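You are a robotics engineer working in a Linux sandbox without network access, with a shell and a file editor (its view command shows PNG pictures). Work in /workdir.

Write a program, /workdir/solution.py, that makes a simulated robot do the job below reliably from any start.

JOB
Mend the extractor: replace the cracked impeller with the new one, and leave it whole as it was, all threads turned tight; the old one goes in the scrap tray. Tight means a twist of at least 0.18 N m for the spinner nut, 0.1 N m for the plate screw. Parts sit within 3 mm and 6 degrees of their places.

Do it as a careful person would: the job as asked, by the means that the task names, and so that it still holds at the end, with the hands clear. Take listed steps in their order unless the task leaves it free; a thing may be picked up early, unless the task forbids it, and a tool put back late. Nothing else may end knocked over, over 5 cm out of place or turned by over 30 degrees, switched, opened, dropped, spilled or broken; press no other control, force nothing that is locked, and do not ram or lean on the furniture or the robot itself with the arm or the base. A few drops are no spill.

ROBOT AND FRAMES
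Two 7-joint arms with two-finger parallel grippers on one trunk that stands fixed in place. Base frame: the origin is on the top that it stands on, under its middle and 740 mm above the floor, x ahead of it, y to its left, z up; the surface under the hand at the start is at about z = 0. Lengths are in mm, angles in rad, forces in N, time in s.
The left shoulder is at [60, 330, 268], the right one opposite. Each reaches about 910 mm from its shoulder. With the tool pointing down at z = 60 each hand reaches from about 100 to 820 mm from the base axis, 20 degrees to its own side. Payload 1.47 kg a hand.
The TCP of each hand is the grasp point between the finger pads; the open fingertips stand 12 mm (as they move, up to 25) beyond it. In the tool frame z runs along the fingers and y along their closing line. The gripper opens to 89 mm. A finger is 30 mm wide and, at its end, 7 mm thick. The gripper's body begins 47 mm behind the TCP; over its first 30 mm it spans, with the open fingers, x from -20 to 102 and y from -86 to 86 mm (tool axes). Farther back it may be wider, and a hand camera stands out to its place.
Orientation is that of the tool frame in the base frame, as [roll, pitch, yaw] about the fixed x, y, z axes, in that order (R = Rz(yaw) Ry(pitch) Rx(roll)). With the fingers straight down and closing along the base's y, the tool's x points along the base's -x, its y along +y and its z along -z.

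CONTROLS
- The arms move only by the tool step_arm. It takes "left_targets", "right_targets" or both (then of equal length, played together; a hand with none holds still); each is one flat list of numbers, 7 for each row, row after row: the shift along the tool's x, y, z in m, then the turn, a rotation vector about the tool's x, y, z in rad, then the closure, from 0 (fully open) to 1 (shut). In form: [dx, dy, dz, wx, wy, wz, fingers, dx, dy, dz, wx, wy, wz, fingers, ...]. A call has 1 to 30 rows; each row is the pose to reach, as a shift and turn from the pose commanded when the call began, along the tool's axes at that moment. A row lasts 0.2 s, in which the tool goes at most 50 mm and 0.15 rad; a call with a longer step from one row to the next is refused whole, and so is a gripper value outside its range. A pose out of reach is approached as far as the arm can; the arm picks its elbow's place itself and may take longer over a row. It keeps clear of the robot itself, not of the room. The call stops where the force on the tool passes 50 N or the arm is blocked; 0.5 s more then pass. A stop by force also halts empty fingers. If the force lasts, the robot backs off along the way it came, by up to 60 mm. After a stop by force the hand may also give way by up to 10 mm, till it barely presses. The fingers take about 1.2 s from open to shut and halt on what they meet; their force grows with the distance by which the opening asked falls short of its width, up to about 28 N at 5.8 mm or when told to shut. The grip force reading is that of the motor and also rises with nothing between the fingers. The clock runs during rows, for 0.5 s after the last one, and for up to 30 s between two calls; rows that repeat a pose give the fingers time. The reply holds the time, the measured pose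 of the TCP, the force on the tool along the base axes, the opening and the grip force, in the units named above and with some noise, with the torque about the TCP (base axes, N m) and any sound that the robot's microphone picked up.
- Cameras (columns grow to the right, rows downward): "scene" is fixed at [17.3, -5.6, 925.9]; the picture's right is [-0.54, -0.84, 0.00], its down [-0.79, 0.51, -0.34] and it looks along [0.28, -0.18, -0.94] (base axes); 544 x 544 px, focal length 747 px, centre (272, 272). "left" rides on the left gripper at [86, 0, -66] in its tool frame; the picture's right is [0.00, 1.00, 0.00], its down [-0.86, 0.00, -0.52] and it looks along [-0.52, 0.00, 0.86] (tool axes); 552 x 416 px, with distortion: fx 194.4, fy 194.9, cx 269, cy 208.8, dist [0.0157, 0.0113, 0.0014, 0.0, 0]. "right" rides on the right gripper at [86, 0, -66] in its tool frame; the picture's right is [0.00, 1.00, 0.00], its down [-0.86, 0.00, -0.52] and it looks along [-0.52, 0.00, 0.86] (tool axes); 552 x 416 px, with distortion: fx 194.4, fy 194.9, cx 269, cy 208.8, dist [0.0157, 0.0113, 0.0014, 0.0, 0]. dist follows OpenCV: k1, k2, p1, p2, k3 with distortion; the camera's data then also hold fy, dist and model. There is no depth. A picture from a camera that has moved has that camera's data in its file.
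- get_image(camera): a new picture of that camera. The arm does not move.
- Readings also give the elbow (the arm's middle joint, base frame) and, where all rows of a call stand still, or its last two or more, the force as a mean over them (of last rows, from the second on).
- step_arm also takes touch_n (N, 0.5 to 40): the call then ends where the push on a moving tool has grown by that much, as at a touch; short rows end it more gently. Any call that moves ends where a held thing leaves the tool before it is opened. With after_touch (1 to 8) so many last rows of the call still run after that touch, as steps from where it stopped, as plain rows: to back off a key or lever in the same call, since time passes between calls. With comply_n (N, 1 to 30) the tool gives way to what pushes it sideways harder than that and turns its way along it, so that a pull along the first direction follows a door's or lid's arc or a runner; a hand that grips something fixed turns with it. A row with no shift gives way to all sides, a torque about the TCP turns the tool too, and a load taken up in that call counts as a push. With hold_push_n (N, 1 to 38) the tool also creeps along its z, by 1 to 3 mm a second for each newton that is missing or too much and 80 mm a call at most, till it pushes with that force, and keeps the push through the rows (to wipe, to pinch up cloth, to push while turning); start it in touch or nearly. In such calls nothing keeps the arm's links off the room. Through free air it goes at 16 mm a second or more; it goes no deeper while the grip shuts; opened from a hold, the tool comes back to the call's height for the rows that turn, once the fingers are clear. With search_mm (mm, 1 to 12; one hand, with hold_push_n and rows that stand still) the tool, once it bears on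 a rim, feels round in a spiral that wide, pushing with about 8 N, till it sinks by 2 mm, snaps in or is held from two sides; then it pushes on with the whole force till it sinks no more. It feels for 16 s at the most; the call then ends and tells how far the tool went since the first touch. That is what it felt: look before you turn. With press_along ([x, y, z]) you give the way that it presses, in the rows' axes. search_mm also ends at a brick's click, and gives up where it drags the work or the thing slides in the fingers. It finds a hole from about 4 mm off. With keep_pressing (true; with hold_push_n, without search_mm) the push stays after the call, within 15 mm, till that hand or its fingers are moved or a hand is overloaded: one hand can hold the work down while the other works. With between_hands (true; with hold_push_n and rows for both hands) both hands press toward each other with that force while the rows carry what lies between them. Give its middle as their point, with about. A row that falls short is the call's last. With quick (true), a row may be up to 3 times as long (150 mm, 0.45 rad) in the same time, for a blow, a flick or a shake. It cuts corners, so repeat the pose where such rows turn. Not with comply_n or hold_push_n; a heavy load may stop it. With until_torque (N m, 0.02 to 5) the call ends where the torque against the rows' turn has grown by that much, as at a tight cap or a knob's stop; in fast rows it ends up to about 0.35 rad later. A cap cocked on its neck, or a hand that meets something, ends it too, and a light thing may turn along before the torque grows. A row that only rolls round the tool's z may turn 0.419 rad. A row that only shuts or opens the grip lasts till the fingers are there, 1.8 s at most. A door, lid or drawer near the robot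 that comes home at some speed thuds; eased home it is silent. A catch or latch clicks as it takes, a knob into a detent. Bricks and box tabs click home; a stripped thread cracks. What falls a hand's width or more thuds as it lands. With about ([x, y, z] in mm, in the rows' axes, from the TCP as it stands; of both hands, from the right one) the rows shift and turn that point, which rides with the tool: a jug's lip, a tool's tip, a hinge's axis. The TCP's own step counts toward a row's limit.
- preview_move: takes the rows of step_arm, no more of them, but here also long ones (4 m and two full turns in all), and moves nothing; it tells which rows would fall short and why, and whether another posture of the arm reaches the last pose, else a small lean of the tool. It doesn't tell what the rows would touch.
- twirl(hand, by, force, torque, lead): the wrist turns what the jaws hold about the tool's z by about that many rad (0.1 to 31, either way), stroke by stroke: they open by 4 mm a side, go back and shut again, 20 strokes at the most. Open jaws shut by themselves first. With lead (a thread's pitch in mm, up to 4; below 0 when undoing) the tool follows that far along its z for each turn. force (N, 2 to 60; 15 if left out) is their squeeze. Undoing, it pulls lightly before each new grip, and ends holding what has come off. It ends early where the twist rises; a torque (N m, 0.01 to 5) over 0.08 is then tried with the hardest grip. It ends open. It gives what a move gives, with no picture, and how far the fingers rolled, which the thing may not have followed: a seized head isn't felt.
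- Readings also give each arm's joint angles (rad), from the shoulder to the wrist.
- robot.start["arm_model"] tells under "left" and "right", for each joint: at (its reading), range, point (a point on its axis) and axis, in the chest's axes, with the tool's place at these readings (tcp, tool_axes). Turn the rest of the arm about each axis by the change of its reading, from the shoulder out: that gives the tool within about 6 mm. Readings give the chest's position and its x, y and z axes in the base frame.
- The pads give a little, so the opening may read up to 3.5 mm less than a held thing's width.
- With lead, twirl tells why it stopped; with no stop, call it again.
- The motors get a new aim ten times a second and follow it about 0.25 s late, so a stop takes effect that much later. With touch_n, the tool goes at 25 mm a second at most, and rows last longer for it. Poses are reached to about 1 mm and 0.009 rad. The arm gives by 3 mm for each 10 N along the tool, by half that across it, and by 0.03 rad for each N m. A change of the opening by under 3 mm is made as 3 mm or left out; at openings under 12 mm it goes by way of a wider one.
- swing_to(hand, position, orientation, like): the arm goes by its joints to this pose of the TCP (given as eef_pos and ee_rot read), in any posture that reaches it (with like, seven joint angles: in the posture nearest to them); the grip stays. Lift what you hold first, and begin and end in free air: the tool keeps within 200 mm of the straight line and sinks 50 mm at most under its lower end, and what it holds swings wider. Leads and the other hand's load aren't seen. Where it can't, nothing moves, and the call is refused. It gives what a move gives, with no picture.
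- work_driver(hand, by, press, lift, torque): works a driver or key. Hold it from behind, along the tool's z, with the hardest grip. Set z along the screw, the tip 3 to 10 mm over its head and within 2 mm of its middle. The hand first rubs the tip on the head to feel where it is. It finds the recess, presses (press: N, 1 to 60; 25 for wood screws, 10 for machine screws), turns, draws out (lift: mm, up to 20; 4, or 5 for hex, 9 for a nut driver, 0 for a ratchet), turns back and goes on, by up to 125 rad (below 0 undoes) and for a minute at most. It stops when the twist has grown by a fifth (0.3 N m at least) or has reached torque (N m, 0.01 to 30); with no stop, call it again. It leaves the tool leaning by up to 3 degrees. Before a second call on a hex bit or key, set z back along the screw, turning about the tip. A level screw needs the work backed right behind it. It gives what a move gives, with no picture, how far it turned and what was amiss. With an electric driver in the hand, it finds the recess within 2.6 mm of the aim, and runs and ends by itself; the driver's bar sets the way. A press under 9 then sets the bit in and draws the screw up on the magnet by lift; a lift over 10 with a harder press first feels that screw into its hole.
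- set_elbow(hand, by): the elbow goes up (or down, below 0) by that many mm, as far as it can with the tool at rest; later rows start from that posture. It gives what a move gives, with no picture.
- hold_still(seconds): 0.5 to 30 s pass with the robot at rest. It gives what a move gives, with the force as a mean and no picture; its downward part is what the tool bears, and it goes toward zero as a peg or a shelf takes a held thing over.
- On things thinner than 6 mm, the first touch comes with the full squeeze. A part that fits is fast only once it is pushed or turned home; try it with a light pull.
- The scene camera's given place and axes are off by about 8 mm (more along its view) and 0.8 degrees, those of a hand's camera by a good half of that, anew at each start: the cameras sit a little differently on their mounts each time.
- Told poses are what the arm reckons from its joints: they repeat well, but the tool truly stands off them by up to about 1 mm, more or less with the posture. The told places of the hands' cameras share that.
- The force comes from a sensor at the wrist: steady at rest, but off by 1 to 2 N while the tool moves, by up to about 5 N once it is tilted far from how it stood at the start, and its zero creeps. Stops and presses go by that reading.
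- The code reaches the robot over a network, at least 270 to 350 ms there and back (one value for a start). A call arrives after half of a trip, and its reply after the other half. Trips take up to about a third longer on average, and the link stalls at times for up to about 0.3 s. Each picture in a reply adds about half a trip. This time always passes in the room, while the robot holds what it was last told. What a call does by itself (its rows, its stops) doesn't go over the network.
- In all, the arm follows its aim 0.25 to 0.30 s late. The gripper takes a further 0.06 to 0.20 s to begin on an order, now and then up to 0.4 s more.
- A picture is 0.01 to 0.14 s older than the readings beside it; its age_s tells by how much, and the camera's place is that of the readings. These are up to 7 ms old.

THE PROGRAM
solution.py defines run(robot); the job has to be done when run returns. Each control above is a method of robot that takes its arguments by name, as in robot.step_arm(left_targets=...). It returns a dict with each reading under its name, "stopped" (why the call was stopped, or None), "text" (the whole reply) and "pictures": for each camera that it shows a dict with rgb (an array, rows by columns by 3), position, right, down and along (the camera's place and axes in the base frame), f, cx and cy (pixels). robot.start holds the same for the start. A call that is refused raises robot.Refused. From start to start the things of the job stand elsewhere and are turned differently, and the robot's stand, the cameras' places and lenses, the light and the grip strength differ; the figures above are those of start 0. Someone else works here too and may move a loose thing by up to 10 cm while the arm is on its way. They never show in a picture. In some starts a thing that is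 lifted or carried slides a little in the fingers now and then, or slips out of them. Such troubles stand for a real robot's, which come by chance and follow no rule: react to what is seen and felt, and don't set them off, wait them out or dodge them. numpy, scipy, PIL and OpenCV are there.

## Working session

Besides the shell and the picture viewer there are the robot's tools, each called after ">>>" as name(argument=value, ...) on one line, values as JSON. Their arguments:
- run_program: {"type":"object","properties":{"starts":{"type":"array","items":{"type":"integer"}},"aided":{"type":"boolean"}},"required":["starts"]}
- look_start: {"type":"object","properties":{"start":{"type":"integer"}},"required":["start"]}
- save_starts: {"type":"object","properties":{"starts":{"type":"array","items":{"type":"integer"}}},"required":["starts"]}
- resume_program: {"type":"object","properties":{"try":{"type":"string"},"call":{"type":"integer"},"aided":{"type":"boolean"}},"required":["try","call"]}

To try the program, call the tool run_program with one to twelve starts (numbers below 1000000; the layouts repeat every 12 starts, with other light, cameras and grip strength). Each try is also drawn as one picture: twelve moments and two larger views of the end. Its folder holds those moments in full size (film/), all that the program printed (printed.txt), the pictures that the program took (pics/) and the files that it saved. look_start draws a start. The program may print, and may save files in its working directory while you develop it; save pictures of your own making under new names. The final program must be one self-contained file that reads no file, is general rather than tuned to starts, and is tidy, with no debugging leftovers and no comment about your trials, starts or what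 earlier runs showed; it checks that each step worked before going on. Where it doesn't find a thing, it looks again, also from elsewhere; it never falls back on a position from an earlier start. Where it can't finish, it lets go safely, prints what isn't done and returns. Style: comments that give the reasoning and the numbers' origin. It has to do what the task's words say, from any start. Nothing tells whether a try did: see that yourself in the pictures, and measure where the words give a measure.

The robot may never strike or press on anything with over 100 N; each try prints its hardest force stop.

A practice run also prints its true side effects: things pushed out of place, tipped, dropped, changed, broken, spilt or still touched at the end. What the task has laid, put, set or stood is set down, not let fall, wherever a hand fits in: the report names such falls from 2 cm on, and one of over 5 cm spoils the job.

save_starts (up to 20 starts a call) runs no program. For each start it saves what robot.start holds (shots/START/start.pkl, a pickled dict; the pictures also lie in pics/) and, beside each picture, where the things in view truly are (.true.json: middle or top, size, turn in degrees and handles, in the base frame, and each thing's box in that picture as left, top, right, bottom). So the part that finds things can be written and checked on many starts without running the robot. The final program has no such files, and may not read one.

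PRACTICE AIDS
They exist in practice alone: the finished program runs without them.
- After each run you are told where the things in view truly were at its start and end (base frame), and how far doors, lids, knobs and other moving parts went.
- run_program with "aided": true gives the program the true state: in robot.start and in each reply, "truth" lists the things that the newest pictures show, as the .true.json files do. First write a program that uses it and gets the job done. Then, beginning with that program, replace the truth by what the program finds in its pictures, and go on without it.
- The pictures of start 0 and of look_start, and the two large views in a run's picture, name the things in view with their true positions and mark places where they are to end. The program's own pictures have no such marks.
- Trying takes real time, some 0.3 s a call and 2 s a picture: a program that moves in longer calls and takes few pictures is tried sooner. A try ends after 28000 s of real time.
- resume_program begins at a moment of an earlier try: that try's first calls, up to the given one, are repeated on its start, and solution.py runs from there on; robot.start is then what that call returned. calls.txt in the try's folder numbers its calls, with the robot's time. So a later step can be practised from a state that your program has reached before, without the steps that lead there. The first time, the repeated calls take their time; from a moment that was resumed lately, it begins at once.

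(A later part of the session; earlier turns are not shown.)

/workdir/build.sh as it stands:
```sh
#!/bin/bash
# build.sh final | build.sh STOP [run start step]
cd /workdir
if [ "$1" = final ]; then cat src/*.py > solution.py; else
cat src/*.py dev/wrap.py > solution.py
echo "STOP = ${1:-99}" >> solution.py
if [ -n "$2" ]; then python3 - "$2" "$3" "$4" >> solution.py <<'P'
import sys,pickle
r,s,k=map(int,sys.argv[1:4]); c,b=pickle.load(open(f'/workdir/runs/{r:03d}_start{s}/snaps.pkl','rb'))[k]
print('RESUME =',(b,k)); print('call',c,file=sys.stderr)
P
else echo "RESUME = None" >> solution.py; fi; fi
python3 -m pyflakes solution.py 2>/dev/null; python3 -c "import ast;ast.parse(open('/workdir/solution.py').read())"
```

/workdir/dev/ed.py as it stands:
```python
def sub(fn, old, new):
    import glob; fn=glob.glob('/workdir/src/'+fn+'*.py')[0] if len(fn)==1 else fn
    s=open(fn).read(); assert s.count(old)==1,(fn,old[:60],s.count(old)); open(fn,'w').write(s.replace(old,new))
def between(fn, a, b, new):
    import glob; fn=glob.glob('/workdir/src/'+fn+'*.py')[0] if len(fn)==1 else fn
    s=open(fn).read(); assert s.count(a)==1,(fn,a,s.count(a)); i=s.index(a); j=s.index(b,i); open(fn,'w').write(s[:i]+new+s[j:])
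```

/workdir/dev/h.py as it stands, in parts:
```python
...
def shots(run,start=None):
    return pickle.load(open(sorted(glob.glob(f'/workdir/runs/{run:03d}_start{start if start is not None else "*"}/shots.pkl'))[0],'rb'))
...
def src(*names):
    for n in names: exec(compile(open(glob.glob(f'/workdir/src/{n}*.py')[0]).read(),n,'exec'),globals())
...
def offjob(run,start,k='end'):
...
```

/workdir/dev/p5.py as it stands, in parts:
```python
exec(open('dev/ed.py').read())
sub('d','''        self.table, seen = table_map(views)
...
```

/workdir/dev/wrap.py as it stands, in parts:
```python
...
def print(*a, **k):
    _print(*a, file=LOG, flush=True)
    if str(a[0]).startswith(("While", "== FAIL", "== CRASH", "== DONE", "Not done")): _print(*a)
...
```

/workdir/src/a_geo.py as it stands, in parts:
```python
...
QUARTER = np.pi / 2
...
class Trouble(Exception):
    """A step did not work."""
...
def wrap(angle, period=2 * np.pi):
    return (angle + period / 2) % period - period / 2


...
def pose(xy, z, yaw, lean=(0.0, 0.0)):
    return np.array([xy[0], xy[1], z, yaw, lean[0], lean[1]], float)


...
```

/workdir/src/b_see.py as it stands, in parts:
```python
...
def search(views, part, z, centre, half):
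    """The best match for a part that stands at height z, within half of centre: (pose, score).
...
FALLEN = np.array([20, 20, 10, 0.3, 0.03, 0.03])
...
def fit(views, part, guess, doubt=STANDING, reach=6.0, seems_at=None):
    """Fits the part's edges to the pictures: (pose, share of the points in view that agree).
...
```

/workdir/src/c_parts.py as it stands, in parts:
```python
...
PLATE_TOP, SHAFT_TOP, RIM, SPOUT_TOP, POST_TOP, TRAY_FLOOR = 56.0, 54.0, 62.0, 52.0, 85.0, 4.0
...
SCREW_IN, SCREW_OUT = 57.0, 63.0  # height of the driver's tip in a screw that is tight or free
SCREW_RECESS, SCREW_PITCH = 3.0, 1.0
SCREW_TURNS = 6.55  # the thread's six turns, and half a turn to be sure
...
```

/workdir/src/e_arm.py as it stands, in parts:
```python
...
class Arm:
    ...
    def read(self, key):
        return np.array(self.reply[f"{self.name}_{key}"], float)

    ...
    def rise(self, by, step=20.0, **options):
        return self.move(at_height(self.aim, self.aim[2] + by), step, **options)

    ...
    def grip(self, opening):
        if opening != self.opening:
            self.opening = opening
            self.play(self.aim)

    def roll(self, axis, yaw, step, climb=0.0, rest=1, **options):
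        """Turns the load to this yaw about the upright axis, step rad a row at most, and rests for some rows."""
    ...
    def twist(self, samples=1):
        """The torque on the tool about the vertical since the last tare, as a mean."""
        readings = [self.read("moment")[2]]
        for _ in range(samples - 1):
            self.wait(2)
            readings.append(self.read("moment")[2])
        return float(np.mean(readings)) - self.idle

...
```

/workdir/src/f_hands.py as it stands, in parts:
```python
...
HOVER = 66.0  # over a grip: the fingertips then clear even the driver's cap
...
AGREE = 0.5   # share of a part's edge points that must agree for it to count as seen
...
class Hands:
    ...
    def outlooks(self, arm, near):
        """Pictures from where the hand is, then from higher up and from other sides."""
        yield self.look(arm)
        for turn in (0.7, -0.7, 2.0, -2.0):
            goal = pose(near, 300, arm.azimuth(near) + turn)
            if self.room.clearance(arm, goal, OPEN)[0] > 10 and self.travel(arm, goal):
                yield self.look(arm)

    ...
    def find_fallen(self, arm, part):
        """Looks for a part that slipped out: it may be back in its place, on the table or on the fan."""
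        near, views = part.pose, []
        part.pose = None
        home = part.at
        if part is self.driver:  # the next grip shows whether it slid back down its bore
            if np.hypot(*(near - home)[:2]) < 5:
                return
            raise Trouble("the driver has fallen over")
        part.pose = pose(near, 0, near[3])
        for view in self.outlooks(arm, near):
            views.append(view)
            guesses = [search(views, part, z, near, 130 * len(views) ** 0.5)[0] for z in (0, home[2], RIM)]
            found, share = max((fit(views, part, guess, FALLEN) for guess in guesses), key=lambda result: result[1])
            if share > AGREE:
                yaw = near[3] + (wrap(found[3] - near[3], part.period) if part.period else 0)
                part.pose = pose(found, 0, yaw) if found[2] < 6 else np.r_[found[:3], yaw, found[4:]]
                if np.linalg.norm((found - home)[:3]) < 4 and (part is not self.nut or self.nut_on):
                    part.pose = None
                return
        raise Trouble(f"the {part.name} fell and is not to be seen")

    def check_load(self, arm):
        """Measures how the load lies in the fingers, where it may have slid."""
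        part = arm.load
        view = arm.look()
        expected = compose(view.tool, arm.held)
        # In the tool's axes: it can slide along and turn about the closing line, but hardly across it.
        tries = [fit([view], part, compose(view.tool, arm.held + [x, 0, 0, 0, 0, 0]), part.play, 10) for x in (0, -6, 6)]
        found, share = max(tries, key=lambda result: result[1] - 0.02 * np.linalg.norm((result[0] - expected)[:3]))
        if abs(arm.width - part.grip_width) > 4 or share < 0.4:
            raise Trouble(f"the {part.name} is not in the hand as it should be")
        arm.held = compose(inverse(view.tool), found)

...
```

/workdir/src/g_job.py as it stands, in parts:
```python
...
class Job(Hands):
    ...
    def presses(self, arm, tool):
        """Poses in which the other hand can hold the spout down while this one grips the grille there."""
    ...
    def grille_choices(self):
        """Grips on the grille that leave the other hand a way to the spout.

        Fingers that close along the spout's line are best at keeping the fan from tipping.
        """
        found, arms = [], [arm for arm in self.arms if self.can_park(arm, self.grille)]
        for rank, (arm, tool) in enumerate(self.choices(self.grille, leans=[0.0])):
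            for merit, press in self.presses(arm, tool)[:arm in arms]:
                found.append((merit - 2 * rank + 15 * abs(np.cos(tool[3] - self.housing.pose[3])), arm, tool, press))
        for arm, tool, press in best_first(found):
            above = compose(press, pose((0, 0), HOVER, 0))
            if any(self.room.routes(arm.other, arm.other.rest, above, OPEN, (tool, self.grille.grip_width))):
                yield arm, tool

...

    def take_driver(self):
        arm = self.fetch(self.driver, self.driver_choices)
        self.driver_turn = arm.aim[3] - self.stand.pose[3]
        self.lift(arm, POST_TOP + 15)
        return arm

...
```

```bash
cd /workdir; sed -n '/def turn_screws/,/def take_off_plate/p' src/g_job.py; sed -n '/def free_hands/,/def steps/p' src/g_job.py
```

```text
    def turn_screws(self, undo):
        todo = [k for k in (0, 1) if (self.turns[k] < SCREW_TURNS if undo else not self.tight[k])]
        if todo:
            arm = self.take_driver()
            for k in todo:
                if not any(self.turn_screw(arm, k, undo) for _ in range(5)):
                    raise Trouble("a plate screw doesn't " + ("come out" if undo else "go tight"))
            self.stow_driver(arm)

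    def turn_screw(self, arm, k, undo):
        """Turns a screw free or tight; gives up where the tip's height shows that it left the recess or slid.

        Strokes of whole quarter turns keep the cross in line with its recess.
        """
        def spot(aside=0.0):
            return place(self.housing.pose, (SCREWS[k][0], SCREWS[k][1] + aside, 0))

        for _ in range(3):
            start, end = self.begin_strokes(arm, spot(), (SCREW_IN, CARRY), undo)
            self.locate(arm, self.housing)
            if self.over(arm, spot(), CARRY):
                break
        aside = 18 * np.sign(np.sin(self.housing.pose[3] - start) + 1e-9)  # the shaft mustn't hide the screw
        axis = self.gauge_driver(arm, SCREW_HEAD, pose(spot(), self.levels[k], 0), pose(spot(aside), PLATE_TOP, start))
        arm.align(arm.carrying(pose(axis, SCREW_OUT + SCREW_RECESS + 3, start)))

        turn, done = (end - start) / (2 * np.pi), False
        for stroke in range(int((SCREW_TURNS + 2.5) / abs(turn))):
            level = self.levels[k]
            arm.tare()
            self.lower(arm, pose(axis, level, start))
            arm.wait(2, hold_push_n=7)
            if arm.load_pose()[2] > level + 1.5:
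                self.wiggle(arm, 1.0, 0.2, 4)
            if undo:  # a screw that is free may jam in its hole, and from 0.3 N m on the fan turns along
                self.tight[k] = False
                bites = arm.roll(axis, end, 0.4, hold_push_n=7, until_torque=0.2 if level > SCREW_IN + 2 else 0.5)
            else:  # fast rows overshoot, so they are kept for where the screw is far from home
                near = level + SCREW_PITCH * turn < SCREW_IN + 1
                bites = self.wind(arm, axis, end, 0.12 if near else 0.4, 9, 0.18, 2)
            tip = arm.load_pose()[2]
            lost = stroke > 0 and abs(tip - np.clip(level + SCREW_PITCH * turn, SCREW_IN, SCREW_OUT)) > 1.5
            if not lost:
                self.levels[k] = tip
                shown = (tip - SCREW_IN) / SCREW_PITCH  # the count of turns has to agree with the height
                turns = self.turns[k] + (arm.load_yaw - start) / (2 * np.pi)
                self.turns[k] = np.clip(turns, shown - 0.6, shown + 1.4)
                if undo and bites and tip > SCREW_OUT - 0.8:
                    self.turns[k] = SCREW_TURNS
                self.tight[k] = not undo and bites and tip < SCREW_IN + 1.2
                done = self.turns[k] >= SCREW_TURNS if undo else self.tight[k]
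            if bites:  # takes the twist off the tip; a screw that binds high up is backed out a little
                back = 0.1 if done or undo else min(QUARTER, abs(arm.load_yaw - start))
                arm.roll(axis, arm.load_yaw - np.sign(turn) * back, 0.1)
            # Slowly off the screw, lest the tip take a free one along.
            arm.move(arm.carrying(pose(axis, max(tip, level) + SCREW_RECESS + 3, arm.load_yaw)), 2)
            if lost or done or bites:
                break
            arm.roll(axis, start, 0.4)
        arm.move(arm.carrying(pose(axis, CARRY, arm.load_yaw)), 2)
        return done

    def nut_holds(self, arm):
        """Whether the nut is on its thread: a pull of 2 mm then takes about 5 N."""
        start = arm.pose
        arm.play([at_height(arm.aim, start[2] + up) for up in (0, 1, 2.2, 2.2, 2.2)])
        holds = arm.pose[2] < start[2] + 1.2
        if holds:
            arm.move(at_height(arm.aim, start[2]))
        return holds

    def regrip_nut(self, arm, axis, yaw):
        arm.grip(STROKE_OPENING)
        arm.held = inverse(pose((0, 0), self.nut.grip_height, 0))
        arm.roll(axis, yaw, 0.4, self.nut.seat[2] - compose(arm.aim, arm.held)[2])
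        arm.tare()
        arm.grip(0)
        if abs(arm.width - self.nut.grip_width) > 3:
            raise Trouble("the fingers lost the nut")

    def nut_swing(self, arm):
        held = inverse(pose((0, 0), self.nut.grip_height, 0))
        return next(self.swings(arm, held, self.housing.pose, (self.nut.home, CARRY)), None)

    def grip_nut(self):
        """Grips the nut on its shaft at the start of an undoing stroke; returns the arm and that stroke's yaws."""
        def choices():
            ways = best_first([(np.ptp(swing) - arm.radius(self.housing.pose) / 1000, arm, swing)
                               for arm in self.arms for swing in [self.nut_swing(arm)] if swing])
            height = self.nut.seat[2] + self.nut.grip_height
            return [(arm, pose(self.housing.pose, height, swing[0])) for arm, swing in ways]

        arm = self.fetch(self.nut, choices)
        swing = self.nut_swing(arm)
        if swing is None:
            raise Trouble("there is no room to turn the nut")
        return arm, swing

    def take_off_nut(self):
        nut = self.nut
        if not self.nut_on and nut.pose is not None:
            return self.put_aside(nut)
        arm, (start, end) = self.grip_nut()
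        axis, climb = self.housing.pose, NUT_PITCH * (end - start) / (2 * np.pi)
        # The push keeps the fan from turning along while the nut breaks loose.
        arm.wait(3, hold_push_n=12)
        arm.roll(axis, start + 0.7, 0.07, hold_push_n=12)
        arm.move(at_height(arm.aim, arm.pose[2]))
        for _ in range(int(NUT_PITCH * (NUT_TURNS + 3) / climb)):
            arm.roll(axis, end, 0.4, climb)
            nut.seat[2] = min(nut.seat[2] + climb, nut.home + NUT_PITCH * NUT_TURNS)
            if not self.nut_holds(arm):
                self.nut_on = False
                self.lift(arm)
                return self.park(arm)
            self.regrip_nut(arm, axis, start)
        raise Trouble("the spinner nut doesn't come off")

    def start_nut(self):
        """Brings the nut to the shaft and turns it till its thread has caught; returns as grip_nut does."""
        nut = self.nut

        def choices():
            ways = self.choices(nut, lambda _: at_height(self.housing.pose, nut.home))
            return (way for way in ways if self.nut_swing(way[0]))

        arm = self.fetch(nut, choices)
        self.lift(arm)
        for _ in range(3):
            start, end = self.begin_strokes(arm, self.housing.pose, (nut.home, CARRY), False)
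            self.locate(arm, self.housing)
            if self.over(arm, self.housing.pose, CARRY):
                break
        self.check_load(arm)
        axis, nut.seat[2] = self.housing.pose, nut.home + NUT_PITCH * NUT_TURNS
        for radius in (0, 1.0, 1.8, 2.6):
            arm.align(arm.carrying(pose(axis, SHAFT_TOP + 4, start)))
            self.lower(arm, pose(axis, nut.seat[2], start))
            if radius:
                self.wiggle(arm, radius)
            arm.roll(axis, end, 0.3, hold_push_n=4, until_torque=0.25)
            if self.nut_holds(arm):
                nut.seat[2] += NUT_PITCH * (end - start) / (2 * np.pi)
                self.nut_on = True
                return arm, self.nut_swing(arm) or (end, start)
            arm.rise(SHAFT_TOP + 4 - arm.load_pose()[2], 3)
            arm.roll(axis, start, 0.4)
        raise Trouble("the spinner nut doesn't catch its thread")

    def put_on_nut(self):
        nut = self.nut
        arm, (end, start) = self.grip_nut() if self.nut_on else self.start_nut()
        axis, climb = self.housing.pose, NUT_PITCH * (end - start) / (2 * np.pi)
        for _ in range(int(NUT_PITCH * (NUT_TURNS + 2) / -climb)):
            self.regrip_nut(arm, axis, start)
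            near = nut.seat[2] + climb < nut.home + 0.6 * NUT_PITCH
            tight = self.wind(arm, axis, end, 0.1 if near else 0.4, 10, 0.22, 4)
            nut.seat[2] = max(nut.seat[2] + NUT_PITCH * (arm.load_yaw - start) / (2 * np.pi), nut.home)
            if tight:  # a little more, and the twist must still be there
                arm.roll(axis, arm.load_yaw - 0.15, 0.05, rest=2, hold_push_n=10)
                tight = arm.twist(6) > 0.2
            arm.move(at_height(arm.aim, arm.pose[2]))
            if tight:
                self.release(arm)
                if nut.seat[2] < nut.home + 2 * NUT_PITCH:
                    return
                self.take_off_nut()
                raise Trouble("the spinner nut binds before it is down")
        raise Trouble("the spinner nut doesn't go tight")

    # ------------------------------------------------------------------------------ plate and impellers

    def take_off_plate(self):
    def free_hands(self):
        """After a trouble: puts away what is held and takes both hands back to their rests."""
        for arm in self.arms:
            arm.move(arm.pose)
        for arm in self.arms:
            part = arm.load
            if part is None:
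                if arm.aim[2] < 200:
                    arm.rise(HOVER, 10)
            elif abs(arm.width - part.grip_width) > 4:
                part.pose, arm.load = arm.load_pose(), None
                arm.rise(HOVER + 30, 10)
                self.find_fallen(arm, part)
            elif part is self.driver:
                arm.rise(max(POST_TOP + 15 - arm.load_pose()[2], 1), 3)
                self.stow_driver(arm)
            elif arm.rise(12, 2, touch_n=5):  # it is fast to the fan
                arm.move(at_height(arm.aim, arm.pose[2] - 1))
                self.nut_on |= part is self.nut
                self.release(arm)
            else:
                self.lift(arm)
                self.park(arm)
        for arm in sorted(self.arms, key=lambda arm: -np.hypot(*arm.aim[4:])):  # a leaning hand is the outer one
            self.retire(arm)

    def steps(self):
```

```bash
cd /workdir; cat > dev/p6.py <<'EOF'
exec(open('dev/ed.py').read())
between('g','''            if not lost:
                self.levels[k] = tip''','''            # Slowly off the screw''','''            if not lost:
                self.levels[k] = np.clip(tip, SCREW_IN, SCREW_OUT)
                # The count of turns has to agree with the height, but a free screw rises no further.
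                shown, top = (tip - SCREW_IN) / SCREW_PITCH, tip > SCREW_OUT - 1.5
                turns = self.turns[k] + (arm.load_yaw - start) / (2 * np.pi)
                self.turns[k] = np.clip(turns, shown - 0.6, np.inf if top else shown + 0.7)
                self.tight[k] = not undo and bites and tip < SCREW_IN + 1.2
                if undo and bites and top:
                    self.turns[k] = SCREW_TURNS
                done = self.turns[k] >= SCREW_TURNS if undo else self.tight[k]
            if bites:
                self.ease(arm, axis)
                if not undo and tip > SCREW_OUT - 2:  # it binds as it starts, so it is backed out again
                    arm.roll(axis, min(start, arm.load_yaw + QUARTER), 0.1, until_torque=0.2)
''')
sub('g','''    def take_driver(self):''','''    def ease(self, arm, axis):
        """Takes the twist off the load in steps too small to turn it back."""
        for _ in range(6):
            if abs(arm.twist()) > 0.06:
                arm.roll(axis, arm.load_yaw + 0.02 * np.sign(arm.twist()), 0.1)

    def take_driver(self):''')
sub('g','if not self.nut_on and nut.pose is not None:','if not self.nut_on:')
sub('g','''                self.nut_on |= part is self.nut
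''','''                self.nut_on |= part is self.nut
                self.closed |= part is self.grille
''')
sub('g','''                arm.rise(HOVER + 30, 10)
''','''                arm.rise(HOVER + 20, 10)
                arm.grip(part.opening)
''')
between('f','''        near, views = part.pose, []
        part.pose = None''','''    def check_load(''','''        near, views = part.pose, []
        part.pose = None
        home = part.at
        if part is self.driver:  # the next grip shows whether it slid back down its bore
            if np.hypot(*(near - home)[:2]) > 5:
                raise Trouble("the driver has fallen over")
            return
        part.pose = pose(near, 0, near[3])
        for view in self.outlooks(arm, near):
            views.append(view)
            guesses = [search(views, part, z, near, 130 * len(views) ** 0.5)[0] for z in (0, home[2], RIM)]
            found, share = max((fit(views, part, guess, FALLEN) for guess in guesses), key=lambda result: result[1])
            if share > AGREE:
                found[3] = near[3] + (wrap(found[3] - near[3], part.period) if part.period else 0)
                part.pose = pose(found, 0, found[3]) if found[2] < 6 else found
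                unfastened = part is self.grille and not self.closed or part is self.nut and not self.nut_on
                if np.linalg.norm((found - home)[:3]) < 4 and not unfastened:
                    part.pose = None
                return
        raise Trouble(f"the {part.name} fell and is not to be seen")

''')
sub('g','''            for merit, press in self.presses(arm, tool)[:arm in arms]:''','''            for merit, press in self.presses(arm, tool)[:1] if arm in arms else []:''')
EOF
python3 dev/p6.py; ./build.sh 99
cat > dev/e48.py <<'EOF'
import sys; sys.path.insert(0,'/workdir/dev')
import h; from h import *; src(*'abcdefg'); globals().update(vars(h))
TN={'plate':'inlet plate','nut':'spinner nut','old impeller':'cracked impeller','grille':'fan grille','new impeller':'new impeller'}
for s in (49,50,52,53,56):
    S=shots(35,s); j=offjob(35,s,1)
    for P in S:
        if 'fetch' not in P['who'] or P['load']: continue
        part={2:j.grille,4:j.plate,5:j.nut,6:j.old,7:j.new,8:j.nut}.get(P['step'])
        if not part: continue
        v=view(P,P['mount']); near=P['pose']
        g=[search([v],part,z,near,130)[0] for z in (0,part.home,RIM)]
        R=[fit([v],part,x,FALLEN) for x in g]; f,sh=max(R,key=lambda r:r[1])
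        t=[t for t in P['truth'] if t['name']==TN[part.name] and 'centre' in t]
        print(s,part.name,f,'%.2f'%sh,np.round([r[1] for r in R],2),t and (t[0]['centre'],t[0]['foot_top_z']))
EOF
python3 dev/e48.py
```

```text
49 grille [ 186.95 -130.14   57.5     1.06    0.01   -0.01] 0.96 [0.24 0.96 0.69] ([187.0, -131.0, 73.0], [58.0, 89.0])
49 plate [ 187.18 -130.7    49.3     1.04   -0.     -0.01] 0.97 [0.6  0.98 0.92] ([187.0, -131.0, 59.0], [52.0, 67.0])
49 nut [ 188.92 -132.29   40.4     0.     -0.     -0.  ] 1.00 [0.97 1.   1.  ] ([187.0, -131.0, 52.0], [42.0, 62.0])
50 grille [ 176.28 -100.28   57.41    0.23    0.     -0.01] 0.94 [0.25 0.94 0.63] ([176.0, -100.0, 73.0], [58.0, 89.0])
50 plate [176.93 -99.86  49.09   0.24   0.01  -0.01] 0.90 [0.46 0.9  0.88] ([177.0, -98.0, 59.0], [52.0, 67.0])
50 nut [176.86 -97.86  44.21   0.     0.01  -0.  ] 0.97 [0.75 0.94 0.97] ([177.0, -98.0, 52.0], [42.0, 62.0])
50 old impeller [175.64 -96.1   11.73   0.     0.    -0.  ] 0.93 [0.93 0.93 0.  ] ([176.0, -97.0, 29.0], [12.0, 46.0])
50 new impeller [158.85  90.75   0.44   0.    -0.    -0.01] 1.00 [1. 1. 0.] ([158.0, 90.0, 17.0], [0.0, 34.0])
50 nut [261.84 162.3   -1.8    0.     0.     0.  ] 0.92 [0.92 0.53 0.22] ([262.0, 164.0, 10.0], [0.0, 20.0])
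50 nut [283.62  45.17  -1.94   0.    -0.     0.  ] 0.94 [0.94 0.47 0.22] ([285.0, 47.0, 10.0], [0.0, 20.0])
50 nut [284.67  44.42  -4.97   0.     0.     0.01] 1.00 [1.   1.   0.56] ([285.0, 47.0, 10.0], [0.0, 20.0])
50 nut [284.    45.36  -1.24   0.    -0.     0.  ] 0.94 [0.94 0.47 0.22] ([285.0, 47.0, 10.0], [0.0, 20.0])
50 nut [284.68  44.56  -4.15   0.     0.     0.01] 1.00 [1.   0.83 0.58] ([285.0, 47.0, 10.0], [0.0, 20.0])
50 nut [284.03  44.93  -1.64   0.    -0.     0.  ] 0.86 [0.86 0.47 0.22] ([285.0, 47.0, 10.0], [0.0, 20.0])
50 nut [283.12  45.43  -1.22   0.    -0.     0.  ] 0.86 [0.86 0.47 0.22] ([283.0, 47.0, 10.0], [0.0, 20.0])
52 grille [254.33 -61.39  57.58   0.9   -0.     0.  ] 0.95 [0.2  0.95 0.95] ([255.0, -61.0, 73.0], [58.0, 89.0])
52 plate [ 261.36 -151.67   49.27    0.78    0.03    0.  ] 0.98 [0.59 0.98 0.87] ([260.0, -153.0, 59.0], [52.0, 67.0])
52 plate [ 260.7  -152.61   50.64    0.77    0.01    0.  ] 0.99 [0.56 0.99 0.81] ([260.0, -153.0, 59.0], [52.0, 67.0])
52 nut [ 259.63 -152.08   41.12    0.      0.     -0.  ] 1.00 [0.58 1.   1.  ] ([260.0, -153.0, 52.0], [42.0, 62.0])
53 grille [214.68 -50.89  57.39   1.22   0.01  -0.  ] 0.92 [0.19 0.92 0.66] ([214.0, -51.0, 73.0], [58.0, 89.0])
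53 plate [213.4  -49.85  49.87   1.22  -0.     0.02] 0.97 [0.57 0.98 0.91] ([214.0, -50.0, 59.0], [52.0, 67.0])
53 nut [213.8  -49.66  42.17   0.    -0.    -0.  ] 0.94 [0.72 0.94 0.94] ([214.0, -50.0, 52.0], [42.0, 62.0])
56 grille [ 190.74 -135.64   57.44    0.8    -0.     -0.  ] 0.93 [0.19 0.93 0.6 ] ([192.0, -135.0, 73.0], [58.0, 89.0])
56 plate [ 191.25 -135.28   50.05    0.8    -0.     -0.  ] 0.97 [0.54 0.97 0.46] ([191.0, -137.0, 59.0], [52.0, 67.0])
56 nut [ 193.47 -137.08   38.55    0.      0.     -0.  ] 0.89 [0.89 0.89 0.86] ([191.0, -137.0, 52.0], [42.0, 62.0])
```

```bash
cd /workdir; python3 - <<'EOF'
exec(open('dev/ed.py').read())
sub('f','(found - home)[:3]) < 4 and','(found - home)[:3]) < 5 and')
EOF
./build.sh 99; python3 dev/dry.py 35 48
```

```text
48 0 ok cpu 4 gri:l @320,160 dri:r q3 q3 pla:r @400,-500 nut:r @340,-60 old:r new:r nut:r pla:r dri:r q3 q3 gri:l
```

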